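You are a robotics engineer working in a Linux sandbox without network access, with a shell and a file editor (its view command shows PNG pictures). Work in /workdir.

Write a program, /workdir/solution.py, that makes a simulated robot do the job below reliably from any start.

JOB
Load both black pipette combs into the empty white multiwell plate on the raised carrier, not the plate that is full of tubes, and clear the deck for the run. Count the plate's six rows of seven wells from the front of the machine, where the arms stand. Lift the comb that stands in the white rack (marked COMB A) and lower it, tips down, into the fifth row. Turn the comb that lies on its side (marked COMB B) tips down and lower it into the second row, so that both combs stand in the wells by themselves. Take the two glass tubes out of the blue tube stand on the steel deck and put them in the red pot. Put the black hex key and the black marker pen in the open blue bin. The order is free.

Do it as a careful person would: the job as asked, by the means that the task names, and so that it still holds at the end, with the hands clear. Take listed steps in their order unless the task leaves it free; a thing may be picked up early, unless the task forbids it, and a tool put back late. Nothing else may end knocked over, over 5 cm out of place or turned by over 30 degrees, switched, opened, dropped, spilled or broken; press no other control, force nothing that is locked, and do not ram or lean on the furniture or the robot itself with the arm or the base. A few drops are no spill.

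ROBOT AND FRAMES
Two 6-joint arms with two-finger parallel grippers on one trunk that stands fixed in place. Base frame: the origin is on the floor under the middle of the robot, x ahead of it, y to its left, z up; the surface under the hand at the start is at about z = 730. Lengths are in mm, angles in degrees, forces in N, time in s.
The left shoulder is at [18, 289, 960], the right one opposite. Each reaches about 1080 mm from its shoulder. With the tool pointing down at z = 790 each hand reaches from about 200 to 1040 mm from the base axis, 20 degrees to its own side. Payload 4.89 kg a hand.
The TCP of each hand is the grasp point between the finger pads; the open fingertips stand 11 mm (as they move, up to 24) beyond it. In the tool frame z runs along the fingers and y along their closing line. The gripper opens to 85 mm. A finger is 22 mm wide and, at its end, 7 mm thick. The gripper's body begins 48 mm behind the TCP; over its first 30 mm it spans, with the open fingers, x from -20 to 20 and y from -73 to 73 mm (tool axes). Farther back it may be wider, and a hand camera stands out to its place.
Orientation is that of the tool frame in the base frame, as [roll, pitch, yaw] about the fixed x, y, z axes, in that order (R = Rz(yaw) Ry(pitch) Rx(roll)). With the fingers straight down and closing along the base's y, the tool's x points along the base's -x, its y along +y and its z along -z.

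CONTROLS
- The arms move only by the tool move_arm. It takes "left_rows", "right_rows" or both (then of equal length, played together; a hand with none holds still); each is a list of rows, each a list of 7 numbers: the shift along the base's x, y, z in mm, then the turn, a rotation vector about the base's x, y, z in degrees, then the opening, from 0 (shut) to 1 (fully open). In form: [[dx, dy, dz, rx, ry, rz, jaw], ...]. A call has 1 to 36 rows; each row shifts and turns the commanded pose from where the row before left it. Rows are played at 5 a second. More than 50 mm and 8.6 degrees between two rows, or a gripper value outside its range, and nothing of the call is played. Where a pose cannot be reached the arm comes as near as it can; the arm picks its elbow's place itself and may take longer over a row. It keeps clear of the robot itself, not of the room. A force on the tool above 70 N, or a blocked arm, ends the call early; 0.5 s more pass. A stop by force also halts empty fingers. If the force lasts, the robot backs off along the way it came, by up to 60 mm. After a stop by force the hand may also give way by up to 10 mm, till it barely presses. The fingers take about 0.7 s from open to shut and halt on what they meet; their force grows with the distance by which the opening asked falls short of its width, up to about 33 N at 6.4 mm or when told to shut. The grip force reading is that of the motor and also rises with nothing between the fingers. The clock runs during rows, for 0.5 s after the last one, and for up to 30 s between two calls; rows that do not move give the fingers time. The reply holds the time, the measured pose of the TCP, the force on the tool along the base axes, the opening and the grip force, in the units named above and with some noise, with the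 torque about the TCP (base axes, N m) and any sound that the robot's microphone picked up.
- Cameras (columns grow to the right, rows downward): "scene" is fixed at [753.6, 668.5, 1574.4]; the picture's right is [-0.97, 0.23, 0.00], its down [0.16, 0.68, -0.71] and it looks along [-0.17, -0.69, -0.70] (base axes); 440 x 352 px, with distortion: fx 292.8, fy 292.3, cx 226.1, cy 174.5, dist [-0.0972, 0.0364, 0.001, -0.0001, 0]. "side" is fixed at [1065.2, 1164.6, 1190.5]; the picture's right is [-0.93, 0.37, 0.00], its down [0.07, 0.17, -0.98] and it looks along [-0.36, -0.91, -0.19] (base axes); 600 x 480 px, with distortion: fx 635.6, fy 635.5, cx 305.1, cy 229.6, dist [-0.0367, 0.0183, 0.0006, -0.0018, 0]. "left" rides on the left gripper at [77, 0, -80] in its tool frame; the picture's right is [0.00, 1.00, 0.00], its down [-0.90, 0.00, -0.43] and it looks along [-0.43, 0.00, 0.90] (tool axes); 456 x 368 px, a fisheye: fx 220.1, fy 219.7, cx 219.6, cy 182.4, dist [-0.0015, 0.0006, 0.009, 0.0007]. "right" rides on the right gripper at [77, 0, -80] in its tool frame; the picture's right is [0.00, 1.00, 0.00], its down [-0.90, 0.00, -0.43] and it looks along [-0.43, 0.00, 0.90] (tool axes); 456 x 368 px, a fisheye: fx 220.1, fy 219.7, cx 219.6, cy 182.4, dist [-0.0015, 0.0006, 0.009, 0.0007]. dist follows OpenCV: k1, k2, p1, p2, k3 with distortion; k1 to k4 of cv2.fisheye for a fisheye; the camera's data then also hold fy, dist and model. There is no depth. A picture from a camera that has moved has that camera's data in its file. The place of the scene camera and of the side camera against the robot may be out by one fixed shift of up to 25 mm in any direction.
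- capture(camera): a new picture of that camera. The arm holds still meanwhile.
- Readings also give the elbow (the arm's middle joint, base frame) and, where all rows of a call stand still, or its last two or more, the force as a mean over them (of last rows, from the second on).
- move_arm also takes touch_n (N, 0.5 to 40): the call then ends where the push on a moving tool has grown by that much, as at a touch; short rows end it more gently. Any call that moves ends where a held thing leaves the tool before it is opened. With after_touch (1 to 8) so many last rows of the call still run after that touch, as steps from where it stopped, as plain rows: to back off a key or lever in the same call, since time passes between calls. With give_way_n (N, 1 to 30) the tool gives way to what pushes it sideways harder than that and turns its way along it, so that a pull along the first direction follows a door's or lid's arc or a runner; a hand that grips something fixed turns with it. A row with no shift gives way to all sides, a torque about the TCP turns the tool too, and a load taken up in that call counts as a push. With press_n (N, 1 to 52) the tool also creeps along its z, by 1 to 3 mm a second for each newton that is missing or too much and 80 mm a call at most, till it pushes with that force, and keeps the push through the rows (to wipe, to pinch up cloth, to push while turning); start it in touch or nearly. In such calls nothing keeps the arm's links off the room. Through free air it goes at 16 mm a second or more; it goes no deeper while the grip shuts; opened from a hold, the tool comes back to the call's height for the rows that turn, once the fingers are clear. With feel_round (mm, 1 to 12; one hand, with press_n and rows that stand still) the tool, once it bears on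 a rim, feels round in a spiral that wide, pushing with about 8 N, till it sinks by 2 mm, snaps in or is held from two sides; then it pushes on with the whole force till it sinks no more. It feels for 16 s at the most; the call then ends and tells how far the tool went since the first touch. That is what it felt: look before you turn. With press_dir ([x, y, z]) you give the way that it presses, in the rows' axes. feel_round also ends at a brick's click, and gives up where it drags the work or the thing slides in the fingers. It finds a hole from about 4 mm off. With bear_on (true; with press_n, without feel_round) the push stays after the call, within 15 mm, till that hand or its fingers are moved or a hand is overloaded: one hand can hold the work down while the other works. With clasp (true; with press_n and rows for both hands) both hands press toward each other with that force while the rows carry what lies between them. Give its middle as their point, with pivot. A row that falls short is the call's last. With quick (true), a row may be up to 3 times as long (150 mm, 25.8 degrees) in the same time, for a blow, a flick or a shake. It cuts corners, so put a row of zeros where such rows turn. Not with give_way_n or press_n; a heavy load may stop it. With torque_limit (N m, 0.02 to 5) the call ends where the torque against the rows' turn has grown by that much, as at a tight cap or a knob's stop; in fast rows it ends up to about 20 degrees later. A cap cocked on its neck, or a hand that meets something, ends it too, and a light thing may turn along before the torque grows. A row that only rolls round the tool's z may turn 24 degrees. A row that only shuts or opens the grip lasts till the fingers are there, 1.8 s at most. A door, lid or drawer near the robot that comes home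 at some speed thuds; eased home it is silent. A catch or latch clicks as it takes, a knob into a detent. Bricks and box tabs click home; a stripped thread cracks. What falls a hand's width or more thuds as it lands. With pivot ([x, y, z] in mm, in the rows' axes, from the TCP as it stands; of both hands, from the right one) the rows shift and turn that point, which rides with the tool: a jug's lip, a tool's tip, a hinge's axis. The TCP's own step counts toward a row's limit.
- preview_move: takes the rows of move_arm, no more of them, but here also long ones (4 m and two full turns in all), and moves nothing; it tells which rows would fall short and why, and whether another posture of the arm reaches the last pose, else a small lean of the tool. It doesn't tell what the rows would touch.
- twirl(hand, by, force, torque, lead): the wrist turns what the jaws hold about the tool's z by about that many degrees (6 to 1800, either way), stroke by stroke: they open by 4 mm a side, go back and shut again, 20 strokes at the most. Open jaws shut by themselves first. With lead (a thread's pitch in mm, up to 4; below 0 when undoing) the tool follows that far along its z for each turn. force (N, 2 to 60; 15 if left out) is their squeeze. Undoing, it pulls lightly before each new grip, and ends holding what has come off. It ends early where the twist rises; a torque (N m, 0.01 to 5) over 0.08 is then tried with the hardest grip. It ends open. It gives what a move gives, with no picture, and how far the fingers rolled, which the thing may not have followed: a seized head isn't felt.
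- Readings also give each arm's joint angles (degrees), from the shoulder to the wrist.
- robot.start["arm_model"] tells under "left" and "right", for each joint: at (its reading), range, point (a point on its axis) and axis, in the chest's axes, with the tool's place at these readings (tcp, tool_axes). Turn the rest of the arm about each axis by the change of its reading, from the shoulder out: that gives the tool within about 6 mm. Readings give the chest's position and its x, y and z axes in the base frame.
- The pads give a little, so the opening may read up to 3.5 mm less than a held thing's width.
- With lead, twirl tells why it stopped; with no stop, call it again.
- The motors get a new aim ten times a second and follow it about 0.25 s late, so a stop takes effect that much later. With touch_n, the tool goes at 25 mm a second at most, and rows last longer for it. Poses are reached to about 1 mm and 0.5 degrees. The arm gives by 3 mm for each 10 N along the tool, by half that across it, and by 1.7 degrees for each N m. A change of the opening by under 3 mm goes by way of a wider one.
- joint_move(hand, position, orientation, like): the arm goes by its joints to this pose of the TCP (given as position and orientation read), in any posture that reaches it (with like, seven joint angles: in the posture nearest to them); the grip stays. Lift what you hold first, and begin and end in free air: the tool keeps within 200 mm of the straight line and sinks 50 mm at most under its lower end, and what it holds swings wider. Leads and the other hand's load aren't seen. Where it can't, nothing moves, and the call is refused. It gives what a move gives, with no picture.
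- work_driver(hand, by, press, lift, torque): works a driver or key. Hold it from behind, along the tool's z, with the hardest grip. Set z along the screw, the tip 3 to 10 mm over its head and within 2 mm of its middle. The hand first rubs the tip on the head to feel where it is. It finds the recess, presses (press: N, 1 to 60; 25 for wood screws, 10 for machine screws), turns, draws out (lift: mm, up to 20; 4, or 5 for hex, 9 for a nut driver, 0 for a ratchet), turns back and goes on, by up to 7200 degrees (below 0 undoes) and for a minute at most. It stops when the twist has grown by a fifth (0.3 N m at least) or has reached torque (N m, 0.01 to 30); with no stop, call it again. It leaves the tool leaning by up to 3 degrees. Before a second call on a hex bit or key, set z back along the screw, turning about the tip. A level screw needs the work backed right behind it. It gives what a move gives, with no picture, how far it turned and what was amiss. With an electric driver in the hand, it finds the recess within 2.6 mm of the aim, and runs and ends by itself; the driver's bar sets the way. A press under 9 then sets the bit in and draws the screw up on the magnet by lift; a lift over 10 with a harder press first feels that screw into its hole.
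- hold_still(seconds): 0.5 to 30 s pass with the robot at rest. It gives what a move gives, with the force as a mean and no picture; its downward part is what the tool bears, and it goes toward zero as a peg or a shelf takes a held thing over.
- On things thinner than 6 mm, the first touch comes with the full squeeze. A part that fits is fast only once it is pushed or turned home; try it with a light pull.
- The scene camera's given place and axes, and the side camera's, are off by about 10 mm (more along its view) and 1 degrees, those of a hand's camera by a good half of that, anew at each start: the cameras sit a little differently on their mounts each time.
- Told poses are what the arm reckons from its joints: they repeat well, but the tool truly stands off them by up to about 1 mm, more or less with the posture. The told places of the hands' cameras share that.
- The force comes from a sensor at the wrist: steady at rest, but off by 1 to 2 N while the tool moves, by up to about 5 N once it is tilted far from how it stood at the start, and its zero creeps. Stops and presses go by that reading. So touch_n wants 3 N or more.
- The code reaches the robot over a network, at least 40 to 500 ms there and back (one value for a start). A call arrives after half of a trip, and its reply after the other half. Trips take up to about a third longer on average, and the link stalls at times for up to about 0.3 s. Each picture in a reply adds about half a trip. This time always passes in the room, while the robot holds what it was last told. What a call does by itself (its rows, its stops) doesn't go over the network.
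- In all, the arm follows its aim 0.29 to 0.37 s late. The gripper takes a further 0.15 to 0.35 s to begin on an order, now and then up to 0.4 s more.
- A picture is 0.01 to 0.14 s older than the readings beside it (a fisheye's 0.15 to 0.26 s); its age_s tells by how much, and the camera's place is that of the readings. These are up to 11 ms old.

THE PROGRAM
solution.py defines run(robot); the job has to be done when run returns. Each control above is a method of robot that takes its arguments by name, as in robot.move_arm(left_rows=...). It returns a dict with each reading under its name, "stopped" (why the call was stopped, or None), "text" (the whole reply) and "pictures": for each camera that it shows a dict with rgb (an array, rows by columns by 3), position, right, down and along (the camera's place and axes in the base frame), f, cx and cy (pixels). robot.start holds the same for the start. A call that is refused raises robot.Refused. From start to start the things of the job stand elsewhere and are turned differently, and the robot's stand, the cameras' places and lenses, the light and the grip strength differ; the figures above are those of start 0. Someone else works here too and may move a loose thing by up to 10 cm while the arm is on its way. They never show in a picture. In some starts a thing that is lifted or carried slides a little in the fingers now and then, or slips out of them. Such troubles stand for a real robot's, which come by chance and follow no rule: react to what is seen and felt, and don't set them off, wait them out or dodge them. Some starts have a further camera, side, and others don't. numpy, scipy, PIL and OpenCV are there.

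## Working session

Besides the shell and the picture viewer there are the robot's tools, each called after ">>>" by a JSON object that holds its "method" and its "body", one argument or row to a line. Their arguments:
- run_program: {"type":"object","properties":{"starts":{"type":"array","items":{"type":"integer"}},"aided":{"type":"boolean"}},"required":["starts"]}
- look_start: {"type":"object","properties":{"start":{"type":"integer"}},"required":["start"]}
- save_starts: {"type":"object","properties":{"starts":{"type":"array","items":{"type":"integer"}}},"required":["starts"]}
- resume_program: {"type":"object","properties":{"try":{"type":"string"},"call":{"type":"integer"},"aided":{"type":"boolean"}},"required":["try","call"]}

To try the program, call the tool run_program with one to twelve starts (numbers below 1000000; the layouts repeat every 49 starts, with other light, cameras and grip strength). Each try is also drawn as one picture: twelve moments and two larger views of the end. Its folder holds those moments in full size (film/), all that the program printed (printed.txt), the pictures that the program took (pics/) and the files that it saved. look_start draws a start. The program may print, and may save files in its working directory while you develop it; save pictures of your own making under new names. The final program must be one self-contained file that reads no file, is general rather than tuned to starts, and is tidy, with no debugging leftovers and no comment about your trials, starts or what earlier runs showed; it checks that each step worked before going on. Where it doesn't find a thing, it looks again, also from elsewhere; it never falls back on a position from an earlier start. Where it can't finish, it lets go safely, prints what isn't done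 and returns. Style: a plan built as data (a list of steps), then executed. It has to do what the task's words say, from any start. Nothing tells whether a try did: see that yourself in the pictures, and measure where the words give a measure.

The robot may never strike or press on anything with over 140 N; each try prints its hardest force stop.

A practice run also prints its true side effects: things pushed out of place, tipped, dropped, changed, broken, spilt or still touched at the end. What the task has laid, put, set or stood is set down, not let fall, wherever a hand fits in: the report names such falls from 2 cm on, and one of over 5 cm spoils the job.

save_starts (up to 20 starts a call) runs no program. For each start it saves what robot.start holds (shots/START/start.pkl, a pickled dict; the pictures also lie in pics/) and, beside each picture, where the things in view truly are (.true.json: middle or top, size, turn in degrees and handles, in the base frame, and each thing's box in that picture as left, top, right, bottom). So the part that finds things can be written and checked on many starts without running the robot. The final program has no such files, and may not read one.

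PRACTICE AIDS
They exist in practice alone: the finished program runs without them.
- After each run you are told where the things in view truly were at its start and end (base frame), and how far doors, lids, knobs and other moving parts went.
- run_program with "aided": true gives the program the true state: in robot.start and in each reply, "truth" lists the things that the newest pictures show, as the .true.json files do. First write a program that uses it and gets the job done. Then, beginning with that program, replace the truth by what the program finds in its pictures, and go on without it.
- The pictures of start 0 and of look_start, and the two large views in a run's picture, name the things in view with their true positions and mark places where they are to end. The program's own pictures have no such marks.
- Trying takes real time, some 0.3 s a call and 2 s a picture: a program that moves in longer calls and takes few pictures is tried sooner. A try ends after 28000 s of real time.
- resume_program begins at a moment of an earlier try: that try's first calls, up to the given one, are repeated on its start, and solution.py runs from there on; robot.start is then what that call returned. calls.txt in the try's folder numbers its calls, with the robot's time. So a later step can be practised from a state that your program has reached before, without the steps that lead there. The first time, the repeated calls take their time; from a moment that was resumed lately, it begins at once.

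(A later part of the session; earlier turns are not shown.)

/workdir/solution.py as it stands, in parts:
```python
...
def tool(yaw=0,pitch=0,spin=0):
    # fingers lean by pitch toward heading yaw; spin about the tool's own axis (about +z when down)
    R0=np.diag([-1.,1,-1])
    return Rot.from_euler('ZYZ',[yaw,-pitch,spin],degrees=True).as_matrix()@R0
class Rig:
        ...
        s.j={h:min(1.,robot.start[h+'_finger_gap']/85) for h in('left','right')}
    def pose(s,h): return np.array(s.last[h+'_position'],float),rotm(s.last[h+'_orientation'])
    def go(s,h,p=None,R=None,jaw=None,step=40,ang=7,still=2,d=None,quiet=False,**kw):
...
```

View /workdir/tmp/a.png

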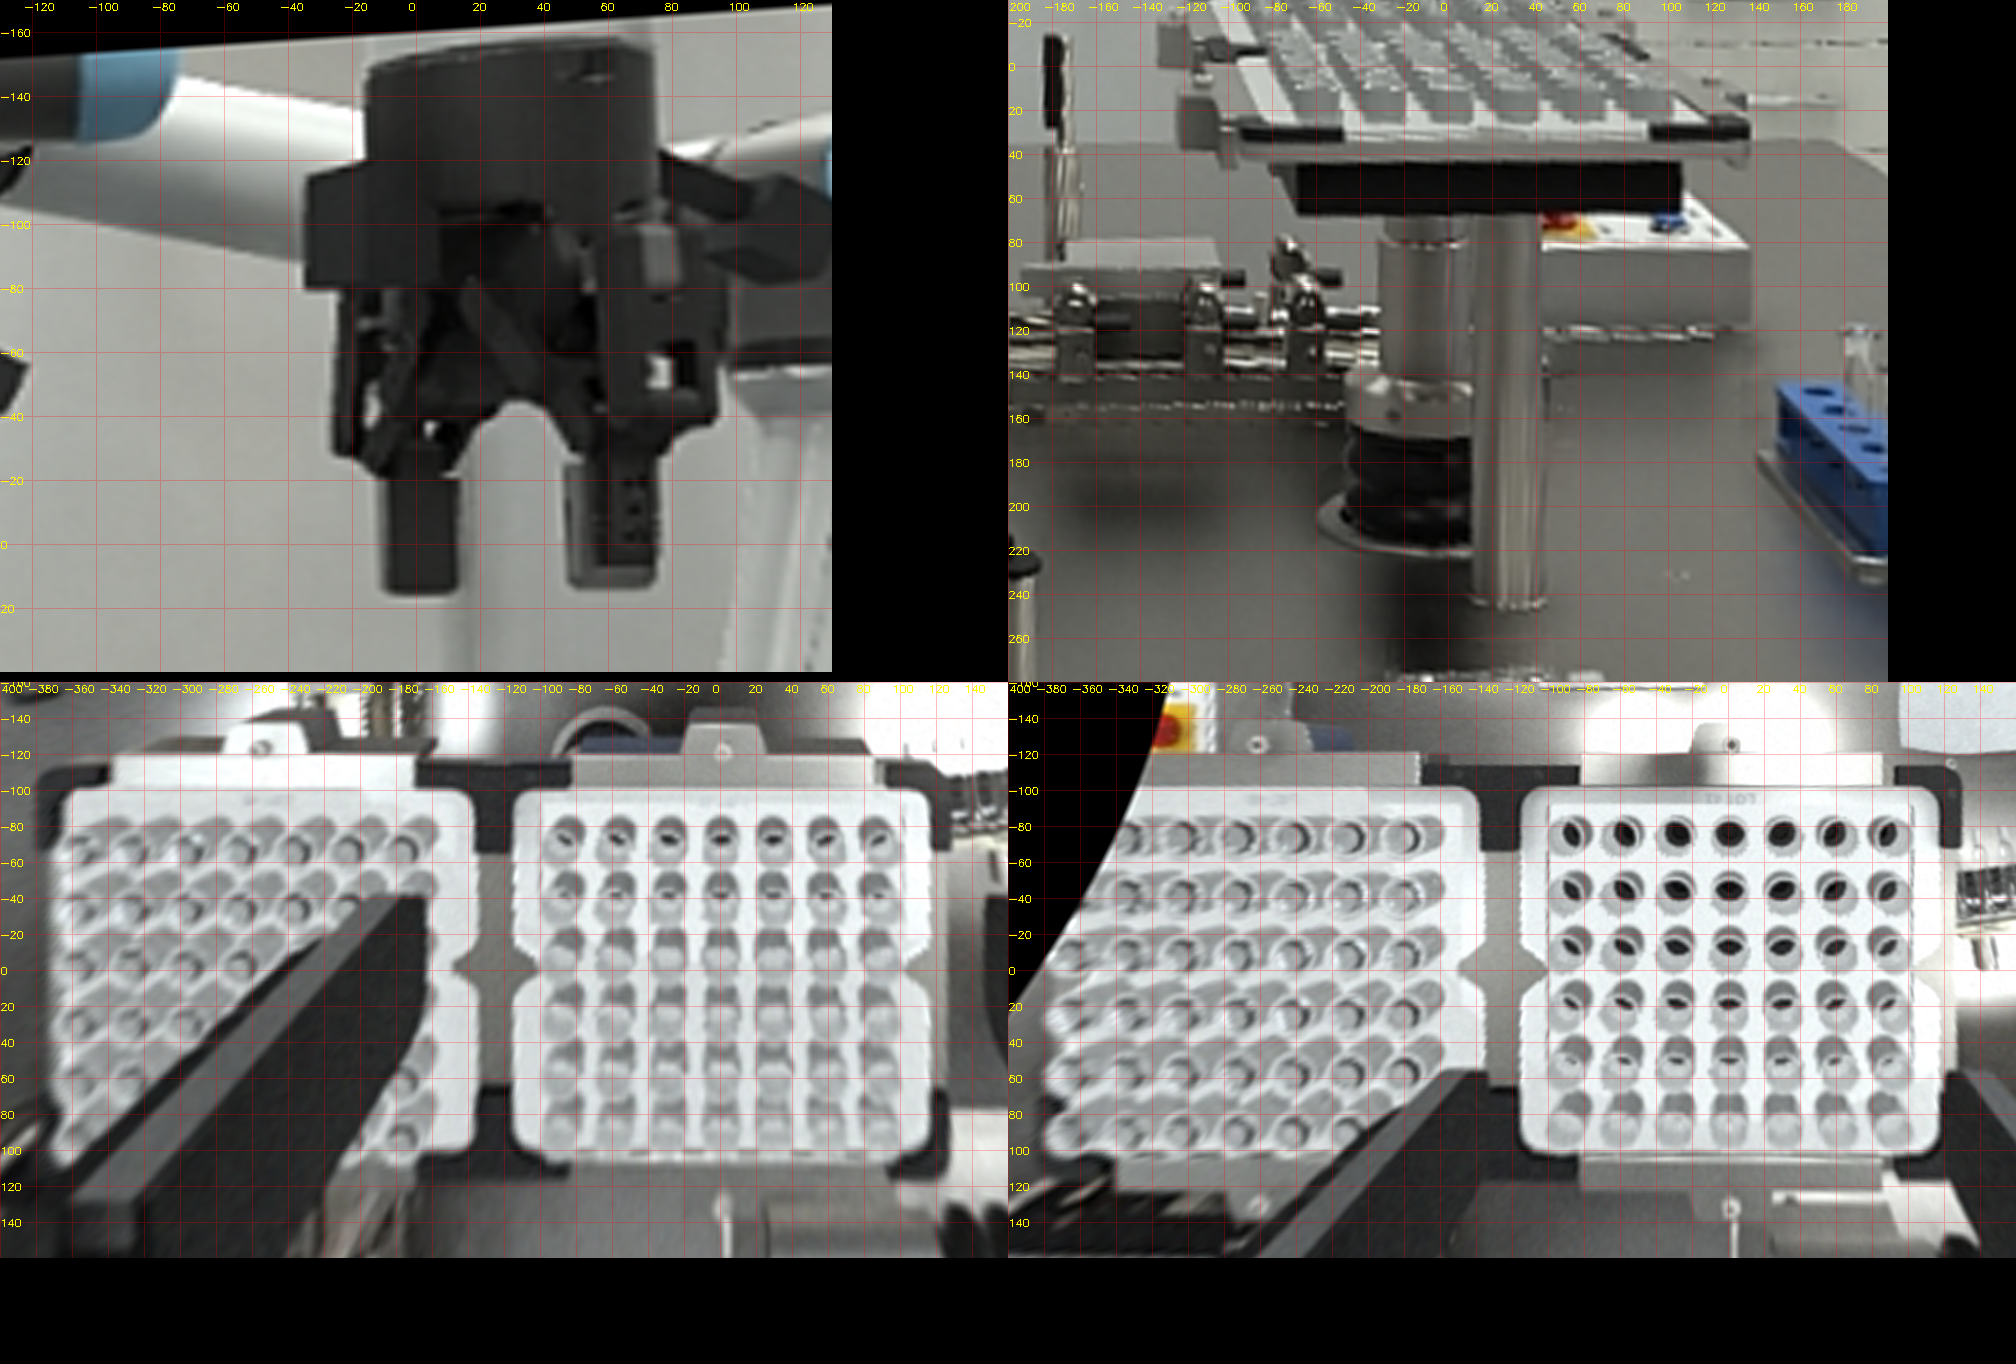

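```bash
mkdir -p /workdir/src; cd /workdir; cat > src/p0_head.py <<'E'
"""Load two pipette combs into the empty multiwell plate and clear the deck.

Lengths are in mm, angles in degrees, poses are 4x4 matrices in the base frame.
Everything is found with the two hand cameras, which first calibrate themselves
on the wells of the plate and on the holes of the comb rack.
"""
import itertools

import cv2
import numpy as np
from scipy.optimize import least_squares
from scipy.spatial.transform import Rotation

DECK = 730.0
X, Y, Z = np.eye(3)


class Failed(Exception):
    """A step did not work out; it may be tried again."""


class Slipped(Failed):
    """The held thing has left the fingers."""


# ---------------------------------------------------------------- geometry

def shift(*xyz):
    pose = np.eye(4)
    pose[:3, 3] = np.hstack(xyz)
    return pose


def turn(axis, degrees=1.0):
    pose = np.eye(4)
    pose[:3, :3] = cv2.Rodrigues(np.radians(degrees) * np.asarray(axis, float))[0]
    return pose


def placed(x, y, z, yaw):
    return shift(x, y, z) @ turn(Z, yaw)


def inverse(pose):
    return np.linalg.inv(pose)


def apply(pose, points):
    return np.asarray(points, float) @ pose[:3, :3].T + pose[:3, 3]


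def unit(vectors):
    return vectors / np.maximum(np.linalg.norm(vectors, axis=-1, keepdims=True), 1e-9)


def bearing(vector):
    return float(np.degrees(np.arctan2(vector[1], vector[0])))


def angle_between(a, b):
    return float(np.degrees(np.arccos(np.clip(unit(a) @ unit(b), -1, 1))))


def change(a, b):
    """The shift and the rotation vector, in base axes, that lead from pose a to pose b."""
    rotation = Rotation.from_matrix(b[:3, :3] @ a[:3, :3].T)
    return np.r_[b[:3, 3] - a[:3, 3], rotation.as_rotvec(degrees=True)]


def apart(a, b):
    """Distance and angle between two poses."""
    step = change(a, b)
    return np.linalg.norm(step[:3]), np.linalg.norm(step[3:])


def blend(a, b, part):
    step = change(a, b) * part
    pose = turn(step[3:]) @ a
    pose[:3, 3] = a[:3, 3] + step[:3]
    return pose


def pointing(heading=0.0, lean=0.0, spin=0.0):
    """Tool orientation: fingers down, leaning toward a heading, spun about themselves."""
    return turn(Z, heading) @ turn(Y, -lean) @ turn(Z, spin) @ turn(Y, 180)


def box_points(low, high, spacing):
    """Points on the faces of a box."""
    axes = [np.linspace(a, b, int(np.ceil(abs(b - a) / spacing)) + 1) for a, b in zip(low, high)]
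    points = np.stack(np.meshgrid(*axes), -1).reshape(-1, 3)
    return points[(np.isclose(points, low) | np.isclose(points, high)).any(1)]


class Obstacle:
    """An upright box with rounded corners; with a wall thickness it is an open vessel."""

    def __init__(self, pose, low, high, corner=0.0, wall=None):
        low, high = np.array(low, float), np.array(high, float)
        self.into = inverse(pose @ shift((low + high) / 2))
        self.half, self.corner, self.wall = (high - low) / 2, corner, wall

    def distance(self, points):
        out = np.abs(apply(self.into, points)) - self.half
        flat = self._join(out[:, 0] + self.corner, out[:, 1] + self.corner) - self.corner
        if self.wall:
            flat = np.abs(flat + self.wall / 2) - self.wall / 2
        return self._join(flat, out[:, 2])

    @staticmethod
    def _join(a, b):
        return np.hypot(np.maximum(a, 0), np.maximum(b, 0)) + np.minimum(np.maximum(a, b), 0)

E
cat > src/p1_arm.py <<'E'

# ---------------------------------------------------------------- the arms

OPEN = 85.0
LENS = np.array([77.0, 0.0, -80.0])
HAND_BALLS = np.array([[0, 0, -88, 38], [0, 0, -125, 46], [-46, 0, -99, 32],
                       [60, 0, -112, 15], [88, 0, -98, 27]], float)


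def fingertip(gap):
    """How far the fingertips stand beyond the TCP at an opening."""
    return 24.0 - 13.0 * (gap / OPEN) ** 2.3


def hand_boxes(gap):
    """Pads, finger links and knuckles as (low, high) boxes in the tool frame."""
    tip, half = fingertip(gap), gap / 2
    boxes = [((-20, -52 - half / 2, -85), (20, 52 + half / 2, tip - 59))]
    for side in (-1, 1):
        boxes.append(((-11, side * half, tip - 38), (11, side * (half + 8), tip)))
        boxes.append(((-18, side * (half - 2), tip - 59), (18, side * (half + 32), tip - 38)))
    return boxes


class Chain:
    """Kinematics of one arm."""

    def __init__(self, start, side):
        model = start["arm_model"][side]
        self.used = [i for i, axis in enumerate(model["axis"]) if np.any(axis)]
        chest = shift(start["chest position"])
        self.points = apply(chest, np.array(model["point"])[self.used])
        self.axes = unit(np.array(model["axis"])[self.used])
        self.rest = np.array(model["at"])[self.used]
        self.low, self.high = np.array(model["range"])[self.used].T + np.array([[6.0], [-6.0]])
        self.low[4], self.high[4] = 25.0, 155.0          # clear of the wrist's singular postures
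        self.tool = chest @ shift(model["tcp"])
        self.tool[:3, :3] = Rotation.from_matrix(np.array(model["tool_axes"]).T).as_matrix()
        self.base = self.points[0]

    def forward(self, joints):
        """Tool pose, and a point and the axis of each joint."""
        pose, points, axes = np.eye(4), [], []
        for point, axis, angle in zip(self.points, self.axes, joints - self.rest):
            points.append(pose[:3, :3] @ point + pose[:3, 3])
            axes.append(pose[:3, :3] @ axis)
            step = turn(axis, angle)
            step[:3, 3] = point - step[:3, :3] @ point
            pose = pose @ step
        return pose @ self.tool, np.array(points), np.array(axes)

    def solve(self, goal, near=None):
        """Joint angles for a pose with the elbow up, or None; with near, those next to it."""
        joints = np.array(self.rest if near is None else near, float)
        for _ in range(40):
            pose, points, axes = self.forward(joints)
            error = change(pose, goal) * np.r_[1, 1, 1, 3.5, 3.5, 3.5]
            if np.linalg.norm(error) < 0.2:
                if near is None:
                    joints[5] = (joints[5] + 180) % 360 - 180
                return joints if self.low[5] < joints[5] < self.high[5] else None
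            jacobian = np.r_[np.radians(np.cross(axes, pose[:3, 3] - points).T), 3.5 * axes.T]
            step = np.linalg.solve(jacobian.T @ jacobian + 0.005 * np.eye(6), jacobian.T @ error)
            joints += step * min(1.0, 25 / np.abs(step[:5]).max())
            joints[:5] = np.clip(joints[:5], self.low[:5], self.high[:5])
        return None

    def links(self, joints):
        """The tool pose, and balls (x, y, z, radius) that cover the arm up to the gripper."""
        pose, (_, shoulder, elbow, wrist1, wrist2, flange), _ = self.forward(joints)
        across, along = unit(wrist2 - wrist1), pose[:3, 2]
        wrist3 = flange - 100 * along
        rods = [(shoulder, elbow + 130 * across, 62, 6), (elbow, wrist1, 50, 9),
                (wrist1 - 25 * across, wrist2, 50, 5),
                (wrist2 + 0.25 * (wrist2 - wrist3), wrist3, 50, 4),
                (wrist3 - 25 * along, flange - 20 * along, 48, 4)]
        return pose, np.vstack([np.c_[np.linspace(a, b, n), np.full(n, r)] for a, b, r, n in rods])


class Arm:
    """One arm with its gripper and camera. Free moves are checked against the known obstacles."""

    def __init__(self, cell, side):
        self.cell, self.side = cell, side
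        self.chain = Chain(cell.reading, side)
        self.mount = np.zeros(6)            # where the camera sits, against its given place
        self.opening = OPEN                 # the opening last asked for
        self.load = None                    # points on the held thing, in the tool frame
        self._hands = {}

    def read(self, name):
        return np.array(self.cell.reading[f"{self.side}_{name}"], float)

    @property
    def pose(self):
        pose = shift(self.read("position"))
        pose[:3, :3] = Rotation.from_euler("xyz", self.read("orientation"), degrees=True).as_matrix()
        return pose

    @property
    def joints(self):
        return self.read("joint angles")[self.chain.used]

    @property
    def gap(self):
        return float(self.read("finger_gap"))

    def heading(self, point):
        return bearing(np.asarray(point) - self.chain.base)

    # -- planning

    def hand(self, gap):
        gap = round(gap)
        if gap not in self._hands:
            points = np.vstack([box_points(low, high, 11) for low, high in hand_boxes(gap)])
            self._hands[gap] = np.r_[np.c_[points, np.zeros(len(points))], HAND_BALLS]
        return self._hands[gap]

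    def clearance(self, joints, gap=None, load=None, ignore=()):
        """Least distance of arm, hand and load from the obstacles and from the other arm."""
        pose, links = self.chain.links(joints)
        hand = self.hand(self.gap if gap is None else gap)
        load = self.load if load is None else load
        if load is not None:
            hand = np.r_[hand, np.c_[load, np.zeros(len(load))]]
        balls = np.r_[links, np.c_[apply(pose, hand[:, :3]), hand[:, 3]]]
        nearest = [(obstacle.distance(balls[:, :3]) - balls[:, 3]).min()
                   for name, group in self.cell.obstacles.items() if name not in ignore
                   for obstacle in group]
        other = self.cell.other(self)
        there, theirs = other.chain.links(other.joints)
        theirs = np.r_[theirs, [np.r_[apply(there, [10, 0, -60]), 100]]]
        ours = np.r_[links, [np.r_[apply(pose, [10, 0, -60]), 100]]]
        between = np.linalg.norm(ours[:, None, :3] - theirs[:, :3], axis=2) - ours[:, 3:] - theirs[:, 3]
        return min(nearest + [between.min() - 20])

    def trace(self, poses, near=None):
        """Joint angles along straight lines through the poses, or None if one is out of reach."""
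        path = [self.chain.solve(poses[0], near)]
        for a, b in zip(poses, poses[1:]):
            distance, angle = apart(a, b)
            count = int(max(distance / 25, angle / 8)) + 1
            for k in range(1, count + 1):
                if path[-1] is None:
                    return None
                path.append(self.chain.solve(blend(a, b, k / count), path[-1]))
        return None if path[-1] is None else path

    def room(self, poses, **options):
        """The least clearance along straight lines through the poses; -inf if out of reach."""
        path = self.trace(poses)
        return -np.inf if path is None else min(self.clearance(q, **options) for q in path)

    def _route(self, goal):
        """Postures to pass through, each leg straight in the joints and clear of all obstacles."""
        start = self.joints
        ends = [self.clearance(start), self.clearance(goal)]

        def free(a, b):
            count = int(np.abs((b - a) * [1, 1, 0.7, 0.4, 0.4, 0.2]).max() / 1.5) + 2
            for part in np.linspace(0, 1, count):
                joints = a + (b - a) * part
                need = min([25] + [end - 2 + 1.5 * np.abs(joints - q).max()
                                   for end, q in zip(ends, (start, goal))])
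                if self.clearance(joints) < need:
                    return False
            return True

        def raised(joints, height):
            pose = self.chain.forward(joints)[0]
            inward = unit((self.chain.base - pose[:3, 3]) * [1, 1, 0])
            for pull in (0, 50, 100, 170, 250):
                above = self.chain.solve(shift(pull * inward + height * Z) @ pose, joints)
                if above is not None:
                    return above
            return joints

        heights = sorted(itertools.product((0, 70, 150, 250, 350), repeat=2), key=sum)
        for first, second in heights:
            stops = [start, raised(start, first), raised(goal, second), goal]
            if all(free(stops[k], stops[k + 1]) for k in (1, 0, 2)):
                return [stop for stop, up in zip(stops[1:3], (first, second)) if up] + [goal]
        raise Failed(f"no free way for the {self.side} arm")

    # -- moving

    def _play(self, poses, settle=0, **options):
        """Play poses as rows. True if a touch that was asked for ended the move."""
        steps = [change(a, b) for a, b in zip([self.pose] + poses, poses)] + [np.zeros(6)] * settle
        rows = [[float(value) for value in step] + [self.opening / OPEN] for step in steps]
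        for first in range(0, len(rows), 36):
            self.cell.reading = self.cell.robot.move_arm(
                **{f"{self.side}_rows": rows[first:first + 36]}, **options)
            stopped = self.cell.reading["stopped"]
            if stopped and "left the tool" in stopped:
                self.load = None
                raise Slipped("it slipped out of the fingers")
            if stopped and "as much as was asked" in stopped:
                return True
            if stopped:
                raise Failed(stopped)
        return False

    @staticmethod
    def _eased(curve, speed):
        """Poses along curve(0..1), at most speed mm a row, with a soft start and end."""
        marks = [curve(part) for part in np.linspace(0, 1, 9)]
        distance, angle = np.max([apart(a, b) for a, b in zip(marks, marks[1:])], axis=0) * 8
        count = int(max(distance / speed, angle / min(7.5, speed / 4))) + 3
        pace = np.minimum(np.minimum(np.arange(count), np.arange(count)[::-1]) + 0.5, 2.0)
        return [curve(part) for part in np.cumsum(pace) / pace.sum()]

    def follow(self, curve, speed, settle=0, **options):
        touched = self._play(self._eased(curve, speed), settle, **options)
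        if not touched and apart(self.pose, curve(1.0))[0] > 8:
            raise Failed(f"the {self.side} arm fell short")
        return touched

    def line(self, goal, speed=25.0, settle=0):
        start = self.pose
        self.follow(lambda part: blend(start, goal, part), speed, settle)

    def trim(self, goal):
        """Take out what is left between the tool and a pose close by."""
        for _ in range(3):
            distance, angle = apart(self.pose, goal)
            if distance < 0.4 and angle < 0.2:
                break
            self._play([blend(self.pose, goal, 0.5), goal], settle=2)

    def feel(self, goal, force=4.0, speed=4.0):
        """Go straight toward a pose until something is touched; True if it was."""
        start = self.pose
        distance, angle = apart(start, goal)
        count = int(max(distance / speed, angle / 2)) + 1
        return self._play([blend(start, goal, k / count) for k in range(1, count + 1)], touch_n=force)

    def travel(self, goal, settle=2):
        joints = self.chain.solve(goal)
        if joints is None:
            raise Failed(f"out of reach of the {self.side} arm")
        speed = 42.0 if self.load is None else 28.0
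        for stop in self._route(joints):
            start = self.joints
            end = goal if stop is joints else self.chain.forward(stop)[0]
            self.follow(lambda part: end if part > 0.9999 else
                        self.chain.forward(start + (stop - start) * part)[0],
                        speed, settle if stop is joints else 0)

    def grip(self, opening):
        self.opening = float(np.clip(opening, 0, OPEN))
        self._play([], settle=3)

    def look(self):
        picture = self.cell.robot.capture(camera=self.side)["pictures"][self.side]
        return View(picture, self.mount, self.pose, self.gap)

    def viewpoint(self, target, distance, orientation, off=14.0):
        """The tool pose that shows a point in the open part of the picture, above the fingers."""
        sight = np.array([-np.sin(np.radians(off)), 0, np.cos(np.radians(off))])
        return shift(target) @ orientation @ shift(-LENS - distance * sight)

    def look_from(self, poses):
        """A picture from the first of these poses that can be reached, or None."""
        for pose in poses:
            joints = self.chain.solve(pose)
            if joints is not None and self.clearance(joints) > 25:
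                self.travel(pose)
                return self.look()
        return None

E
cat > src/p2_view.py <<'E'

# ---------------------------------------------------------------- pictures

class View:
    """A picture of a fisheye hand camera, with its geometry and colour channels."""

    def __init__(self, picture, mount, tool, gap):
        self.rgb = np.asarray(picture["rgb"], np.float32)
        self.focal = np.array([picture["f"], picture["fy"]])
        self.centre = np.array([picture["cx"], picture["cy"]])
        self.bend = np.r_[np.asarray(picture["dist"])[::-1], 1.0]
        self.given = shift(picture["position"])
        axes = np.array([picture["right"], picture["down"], picture["along"]]).T
        self.given[:3, :3] = Rotation.from_matrix(axes).as_matrix()
        self.tool, self.gap, self._layers = tool, gap, {}
        self.remount(mount)

    def remount(self, mount):
        self.camera = self.given @ shift(mount[:3]) @ turn(mount[3:])
        self.eye = self.camera[:3, 3]
        self._layers.pop("open", None)
        return self

    def project(self, points):
        local = (np.asarray(points, float) - self.eye) @ self.camera[:3, :3]
        angle = np.arctan2(np.linalg.norm(local[..., :2], axis=-1), local[..., 2])
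        angle = np.minimum(angle, 1.6)
        radius = angle * np.polyval(self.bend, angle ** 2)
        return unit(local[..., :2]) * radius[..., None] * self.focal + self.centre

    def rays(self, pixels):
        flat = (np.asarray(pixels, float) - self.centre) / self.focal
        radius = angle = np.linalg.norm(flat, axis=-1, keepdims=True)
        for _ in range(10):
            angle = angle - 0.8 * (angle * np.polyval(self.bend, angle ** 2) - radius)
        return np.concatenate([unit(flat) * np.sin(angle), np.cos(angle)], -1) @ self.camera[:3, :3].T

    def on_level(self, pixels, height):
        rays = self.rays(pixels)
        return self.eye + rays * (height - self.eye[2]) / np.minimum(rays[..., 2:], -1e-3)

    def layer(self, name):
        if name not in self._layers:
            self._layers[name] = self._make(name).astype(np.float32)
        return self._layers[name]

    def _make(self, name):
        if name == "grey":
            return self.rgb.mean(2)
        if name == "open":
            return self._open_field()
        grey = self.layer("grey")
        plain = self.rgb[(grey > 70) & (grey < 225)]
        red, green, blue = np.moveaxis(self.rgb / np.median(plain / plain.mean(1)[:, None], 0), 2, 0)
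        colour = {"red": red - np.maximum(green, blue), "blue": blue - red,
                  "cream": np.minimum(red, green) - blue}[name]
        return colour / (grey + 25)

    def _open_field(self):
        """Where the picture shows neither the gripper nor the rim of the lens."""
        rows, columns = self.rgb.shape[:2]
        field = np.zeros((rows, columns), np.uint8)
        cv2.circle(field, tuple(int(v) for v in self.centre), int(1.04 * self.focal[0]), 1, -1)
        field[[0, 1, -2, -1], :] = field[:, [0, 1, -2, -1]] = 0
        for low, high in hand_boxes(self.gap):
            outline = self.project(apply(self.tool, box_points(low, high, 12)))
            cv2.fillConvexPoly(field, cv2.convexHull(outline.astype(np.int32)), 0)
        return cv2.erode(field, np.ones((5, 5), np.uint8))

    def sample(self, name, pixels):
        pixels = np.asarray(pixels, np.float32)
        grid = pixels.reshape(-1, pixels.shape[-2], 2)
        return cv2.remap(self.layer(name), grid, None, cv2.INTER_LINEAR).reshape(pixels.shape[:-1])

    def at(self, name, points):
        return self.sample(name, self.project(points))

    def dark_spots(self, cut):
        """Middles of the small dark spots that lie on a light ground."""
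        grey = self.layer("grey")
        disc = cv2.getStructuringElement(cv2.MORPH_ELLIPSE, (27, 27))
        ground = cv2.morphologyEx(cv2.GaussianBlur(grey, (0, 0), 1), cv2.MORPH_CLOSE, disc)
        shade = grey / np.maximum(ground, 1)
        count, labels, stats, _ = cv2.connectedComponentsWithStats(
            ((shade < cut) & (ground > 90)).astype(np.uint8))
        spots = []
        for label in range(1, count):
            x, y, width, height, area = stats[label]
            if area < 14 or max(width, height) > 27 or min(x, y) < 3 \
                    or x + width > grey.shape[1] - 3 or y + height > grey.shape[0] - 3:
                continue
            patch = np.s_[y - 1:y + height + 1, x - 1:x + width + 1]
            weight = cv2.dilate((labels[patch] == label).astype(np.uint8), np.ones((3, 3))) \
                * np.clip((cut + 0.12 - shade[patch]) / 0.24, 0, 1)
            spots.append([(weight * index).sum() / weight.sum() for index in np.mgrid[patch][::-1]])
        return np.array(spots).reshape(-1, 2)


# ---------------------------------------------------------------- grids of holes

class Grid:
    """Level rows of dark holes. In its frame x counts the rows away from the robot."""

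    def __init__(self, rows, row_pitch, heights, cut):
        self.counts, self.pitch = np.array([rows, 7]), np.array([row_pitch, 28.32])
        self.heights, self.cut = heights, cut
        index = np.array(list(np.ndindex(rows, 7))) - (self.counts - 1) / 2
        self.holes = np.c_[index * self.pitch, np.zeros(len(index))]

    def find(self, view):
        """(number of holes seen, pose) of the best fitting grid in a picture."""
        rays = view.rays(view.dark_spots(self.cut))
        rays = rays[rays[:, 2] < -0.5]
        spots = (rays[:, 0] + 1j * rays[:, 1]) / -rays[:, 2]
        best = (0, 0.0, None)
        for origin in spots:
            for neighbour in spots[np.argsort(np.abs(spots - origin))[1:5]]:
                scale = (neighbour - origin) / (1j * self.pitch[1])
                if self.heights[0] < view.eye[2] - 1 / abs(scale) < self.heights[1] and scale.real > 0:
                    best = max(best, self._grow(view, spots, origin, scale), key=lambda b: b[:2])
        return best[0], best[2]

    def _grow(self, view, spots, origin, scale):
        for reach in (1, 2, 6):
            local = (spots - origin) / scale
            index = np.round(np.c_[local.real, local.imag] / self.pitch)
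            ideal = (index * self.pitch) @ [1, 1j]
            good = (np.abs(local - ideal) < 4.5) & (np.abs(index) <= np.minimum(reach, self.counts - 1)).all(1)
            if good.sum() < 2:
                return 0, 0.0, None
            (scale, origin), *_ = np.linalg.lstsq(np.c_[ideal, ideal * 0 + 1][good], spots[good], rcond=None)
        index = index[good]
        corners = -np.array(list(np.ndindex(*self.counts)))
        inside = ((index >= corners[:, None]) & (index < corners[:, None] + self.counts)).all(2).sum(1)
        corner = corners[inside == inside.max()].mean(0)
        middle = (origin + scale * (((corner + (self.counts - 1) / 2) * self.pitch) @ [1, 1j])) / abs(scale)
        pose = placed(view.eye[0] + middle.real, view.eye[1] + middle.imag,
                      view.eye[2] - 1 / abs(scale), np.degrees(np.angle(scale)))
        return inside.max(), -np.abs(local - ideal)[good].mean(), pose

    def match(self, view, pose, gate):
        """The holes that have a dark spot within gate pixels, and those spots."""
        spots = np.r_[view.dark_spots(self.cut), [[-99.0, -99.0]]]
        distance = np.linalg.norm(view.project(apply(pose, self.holes))[:, None] - spots, axis=2)
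        good = distance.min(1) < gate
        return self.holes[good], spots[distance.argmin(1)[good]]

    def calibrate(self, views):
        """The grid's pose and the camera's mount from pictures with differently turned hands."""
        whole = []
        for view in views:
            count, pose = self.find(view.remount(np.zeros(6)))
            if count > len(self.holes) - min(self.counts):
                whole.append((view, pose))
        if len(whole) < 3:
            raise Failed("too few clear pictures of the holes")
        seen = [(view, *self.match(view, pose, 4.0)) for view, pose in whole]
        guess = np.median([np.r_[pose[:3, 3], bearing(pose[:3, 0])] for _, pose in whole], axis=0)
        unknown = np.r_[guess, np.zeros(6)]

        def errors(values):
            misses = [view.remount(values[4:]).project(apply(placed(*values[:4]), holes)) - spots
                      for view, holes, spots in seen]
            return np.r_[np.concatenate(misses).ravel(), 0.3 * values[4:] / [6, 6, 15, 0.6, 0.6, 0.6]]

        for gate in (2.5, 1.2, None):
            fit = least_squares(errors, unknown, loss="soft_l1", f_scale=0.4)
            unknown = fit.x
            if gate:
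                seen = [(view, *self.match(view.remount(unknown[4:]), placed(*unknown[:4]), gate))
                        for view in views]
        if sum(len(holes) > 0.5 * len(self.holes) for _, holes, _ in seen) < 4 or fit.fun.std() > 0.5:
            raise Failed("the pictures of the holes do not agree")
        return placed(*unknown[:4]), unknown[4:]


WELLS = Grid(6, 30.25, (DECK + 150, DECK + 350), 0.5)
RACK_HOLES = Grid(1, 30.0, (DECK + 5, DECK + 90), 0.6)

E
cat > dev/collect.py <<'E'

import pickle
class Cell:
    def __init__(self, robot):
        self.robot, self.reading = robot, robot.start
        self.obstacles = {"deck": [Obstacle(np.eye(4), (150, -1500, 0), (1600, 1500, DECK))]}
        self.left, self.right = Arm(self, "left"), Arm(self, "right")
    def other(self, arm):
        return self.left if arm is self.right else self.right

LOG=[]
class Spy:
    def __init__(s,robot): s.r=robot; s.start=robot.start; s.last=robot.start; s.tag=''; s.Refused=robot.Refused
    def move_arm(s,**k):
        s.last=s.r.move_arm(**k); return s.last
    def capture(s,camera):
        o=s.r.capture(camera=camera)
        LOG.append(dict(cam=camera,pic=o['pictures'][camera],state={k:v for k,v in s.last.items() if k not in('pictures','arm_model','truth')},truth=o.get('truth'),tag=s.tag)); return o

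def run(robot):
    try: go(Spy(robot))
    finally: pickle.dump(dict(log=LOG,start={k:v for k,v in robot.start.items()}),open('log.pkl','wb'))

def go(robot):
    cell=Cell(robot); L,R=cell.left,cell.right
    T={}
    for t in robot.start['truth']: T.setdefault(t['name'],[]).append(t)
    pos=lambda n,i=0:np.array(T[n][i]['centre'])
    cell.obstacles['guess']=[Obstacle(np.eye(4),(600,-700,0),(1600,50,1010))]
    robot.tag='rack0'
    L.travel(shift(700,340,1080)@pointing(0,-10))
    v=L.look(); n,rack=RACK_HOLES.find(v); print('rack',n,rack[:3,3].round(1))
    robot.tag='rack'; V=[]
    c=rack[:3,3]
    for h,l,s,d in[(0,-22,0,260),(90,20,0,260),(90,-20,50,260),(180,12,-40,240),(-90,20,0,260),(-90,-20,-50,260),(0,0,-140,240)]:
        v=L.look_from([L.viewpoint(c,d+e,pointing(h,l,s)) for e in(0,30,60)])
        if v: V.append(v); print(RACK_HOLES.find(v)[0],end=' ')
        else: print('skip',end=' ')
    try:
        rack,L.mount=RACK_HOLES.calibrate(V); print('rack',rack[:3,3].round(1),L.mount.round(2))
    except Failed as e: print(e)
    robot.tag='B'
    b=pos('pipette comb',1)
    for h,l,s,d in[(0,10,0,380),(-20,15,-70,240),(-20,15,0,220)]:
        L.look_from([L.viewpoint(b,d,pointing(h,l+e,s)) for e in(0,10,20)])
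    L.travel(shift(300,620,1180)@pointing(30))
    robot.tag='plate0'
    R.travel(shift(760,-200,1220)@pointing(0,10,-100))
    v=R.look(); n,plate=WELLS.find(v); print('plate',n,plate[:3,3].round(1))
    robot.tag='plate'; V=[]; c=plate[:3,3]
    for h,l,s,off in[(0,15,-130,14),(-50,22,-80,8),(0,5,-50,0),(0,0,30,0),(60,22,70,8),(0,28,140,14)]:
        v=R.look_from([R.viewpoint(c,250,pointing(h,l+e,s),off-e/2) for e in(0,6,12,18)])
        if v: V.append(v); print(WELLS.find(v)[0],end=' ')
        else: print('skip',end=' ')
    try:
        plate,R.mount=WELLS.calibrate(V); print('plate',plate[:3,3].round(1),R.mount.round(2))
    except Failed as e: print(e)
    cell.obstacles['guess']=[Obstacle(plate,(-140,-385,-300),(140,128,12))]
    robot.tag='survey'
    for x,y in[(450,-430),(450,-130),(620,-100),(470,150)]:
        R.look_from([R.viewpoint([x,y,DECK],430+e,pointing(0,0)) for e in(0,40,80)])
    robot.tag='A'
    a=pos('pipette comb',0)+[0,0,40]
    R.look_from([R.viewpoint(a,260,pointing(40,15+e,-40),8) for e in(0,10,20)])
    R.look_from([R.viewpoint(a,200,pointing(30,40),14)])
    for n,d in[('parts bin',330),('marker pen',230),('hex key',230),('reject pot',260),('glass tube',200)]:
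        robot.tag=n
        for s in ((0,) if n!='glass tube' else (0,-80)):
            R.look_from([R.viewpoint(pos(n),d+f,pointing(0,e,s)) for e in(0,10,20,30) for f in(0,40)])
    print('time',cell.reading['time'])
    LOG.append(dict(mounts=dict(left=L.mount,right=R.mount),plate=plate,rack=rack))
E
cat src/p0_head.py src/p1_arm.py src/p2_view.py dev/collect.py > solution.py
```

```text
(no output)
```

>>> {"method": "run_program", "body": {
  "starts": [0,14],
  "aided": true
}}

```text
start 0: the program ran to its end; ended at 102 s after 53 calls; force stops 0; side effects: none; picture: runs/008_start0/film.png
truly, at the start (base frame, mm): pipette comb middle [650.0, 340.0, 815.0], turned -90.0 degrees; left plate fifth row top [926.0, -183.0, 964.0], turned -90.0 degrees; pipette comb middle [915.0, 91.0, 751.0], turned -82.0 degrees; left plate second row top [836.0, -183.0, 964.0], turned -90.0 degrees; glass tube middle [650.0, -236.0, 788.0], turned -90.0 degrees; reject pot middle [471.0, -270.0, 773.0], turned 15.0 degrees; glass tube middle [650.0, -308.0, 788.0], turned -90.0 degrees; hex key middle [581.0, -291.0, 732.0], turned 84.0 degrees; parts bin middle [441.0, 115.0, 792.0], turned -54.0 degrees; marker pen middle [469.0, -106.0, 739.0], turned -84.0 degrees; glass tube middle [805.0, -350.0, 955.0], turned -90.0 degrees; glass tube middle [805.0, -378.0, 955.0], turned -90.0 degrees; glass tube middle [805.0, -407.0, 955.0], turned -90.0 degrees; glass tube middle [805.0, -435.0, 955.0], turned -90.0 degrees; glass tube middle [836.0, -350.0, 955.0], turned -90.0 degrees; glass tube middle [836.0, -378.0, 955.0], turned -90.0 degrees
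truly, at the end (base frame, mm): pipette comb middle [650.0, 340.0, 815.0], turned -90.0 degrees; left plate fifth row top [926.0, -183.0, 964.0], turned -90.0 degrees; pipette comb middle [915.0, 91.0, 751.0], turned -82.0 degrees; glass tube middle [650.0, -236.0, 788.0], turned -90.0 degrees; reject pot middle [471.0, -270.0, 773.0], turned 15.0 degrees; glass tube middle [650.0, -308.0, 788.0], turned -90.0 degrees; hex key middle [581.0, -291.0, 732.0], turned 84.0 degrees; parts bin middle [441.0, 115.0, 792.0], turned -54.0 degrees; marker pen middle [469.0, -106.0, 739.0], turned -84.0 degrees; blue tube stand middle [650.0, -310.0, 755.0], turned -90.0 degrees; glass tube middle [805.0, -350.0, 955.0], turned -90.0 degrees; glass tube middle [836.0, -350.0, 955.0], turned -90.0 degrees; glass tube middle [805.0, -407.0, 955.0], turned -90.0 degrees; glass tube middle [805.0, -435.0, 955.0], turned -90.0 degrees; glass tube middle [866.0, -350.0, 955.0], turned -90.0 degrees; plate carrier middle [881.0, -309.0, 968.0], turned to 0.0 degrees (shut 0.0, open 180.0)
truly, parts that move: digital scale tare button slides from 0 (shut) to 2 (open) mm: -0 at the start, -0 to -0 on the way, -0 at the end; black feed screw turns from 0 (shut) to 360 (open) degrees: -0 at the start, -0 to -0 on the way, -0 at the end; spray bottle trigger turns from 0 (shut) to 20 (open) degrees: -0 at the start, -0 to -0 on the way, -0 at the end; plate carrier turns from 0 (shut) to 180 (open) degrees: 0 at the start, 0 to 0 on the way, 0 at the end
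rack 7 [697.9 330.8 782.8]
7 7 7 7 7 7 7 rack [702.4 341.3 773.8] [5.95 2.85 9.84 0.28 0.33 1.35]
plate 32 [ 859.4 -168.1 1002.8]
40 27 36 skip 29 32 too few clear pictures of the holes
time 101.7

start 14: the program ran to its end; ended at 105 s after 54 calls; force stops 0; side effects: none; picture: runs/008_start14/film.png
truly, at the start (base frame, mm): pipette comb middle [650.0, 340.0, 815.0], turned -90.0 degrees; left plate fifth row top [926.0, -183.0, 964.0], turned -90.0 degrees; pipette comb middle [915.0, 91.0, 751.0], turned -82.0 degrees; left plate second row top [836.0, -183.0, 964.0], turned -90.0 degrees; glass tube middle [650.0, -236.0, 788.0], turned -90.0 degrees; reject pot middle [451.0, -453.0, 773.0], turned 27.0 degrees; glass tube middle [650.0, -308.0, 788.0], turned -90.0 degrees; hex key middle [730.0, -90.0, 732.0], turned -114.0 degrees; parts bin middle [440.0, 179.0, 792.0], turned 149.0 degrees; marker pen middle [536.0, -309.0, 739.0], turned 128.0 degrees
truly, at the end (base frame, mm): pipette comb middle [650.0, 340.0, 815.0], turned -90.0 degrees; left plate fifth row top [926.0, -183.0, 964.0], turned -90.0 degrees; pipette comb middle [915.0, 91.0, 751.0], turned -82.0 degrees; left plate second row top [836.0, -183.0, 964.0], turned -90.0 degrees; glass tube middle [650.0, -236.0, 788.0], turned -90.0 degrees; reject pot middle [451.0, -453.0, 773.0], turned 27.0 degrees; glass tube middle [650.0, -308.0, 788.0], turned -90.0 degrees; hex key middle [730.0, -90.0, 732.0], turned -114.0 degrees; parts bin middle [440.0, 179.0, 792.0], turned 149.0 degrees; marker pen middle [536.0, -309.0, 739.0], turned 128.0 degrees; blue tube stand middle [650.0, -310.0, 755.0], turned -90.0 degrees; glass tube middle [805.0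, -350.0, 955.0], turned -90.0 degrees; glass tube middle [805.0, -378.0, 955.0], turned -90.0 degrees; glass tube middle [836.0, -350.0, 955.0], turned -90.0 degrees; glass tube middle [805.0, -407.0, 955.0], turned -90.0 degrees; glass tube middle [836.0, -378.0, 955.0], turned -90.0 degrees
truly, parts that move: digital scale tare button slides from 0 (shut) to 2 (open) mm: -0 at the start, -0 to -0 on the way, -0 at the end; black feed screw turns from 0 (shut) to 360 (open) degrees: -0 at the start, -0 to -0 on the way, -0 at the end; spray bottle trigger turns from 0 (shut) to 20 (open) degrees: -0 at the start, -0 to -0 on the way, -0 at the end; plate carrier turns from 0 (shut) to 180 (open) degrees: 0 at the start, 0 to 0 on the way, 0 at the end
rack 7 [699.5 342.9 769.1]
7 7 7 7 7 7 7 rack [702.6 341.3 773.7] [-1.57  3.95 -3.07  0.12 -0.03 -0.01]
plate 27 [ 865.2 -177.7  993.9]
39 26 32 skip 26 32 too few clear pictures of the holes
time 105.2
```

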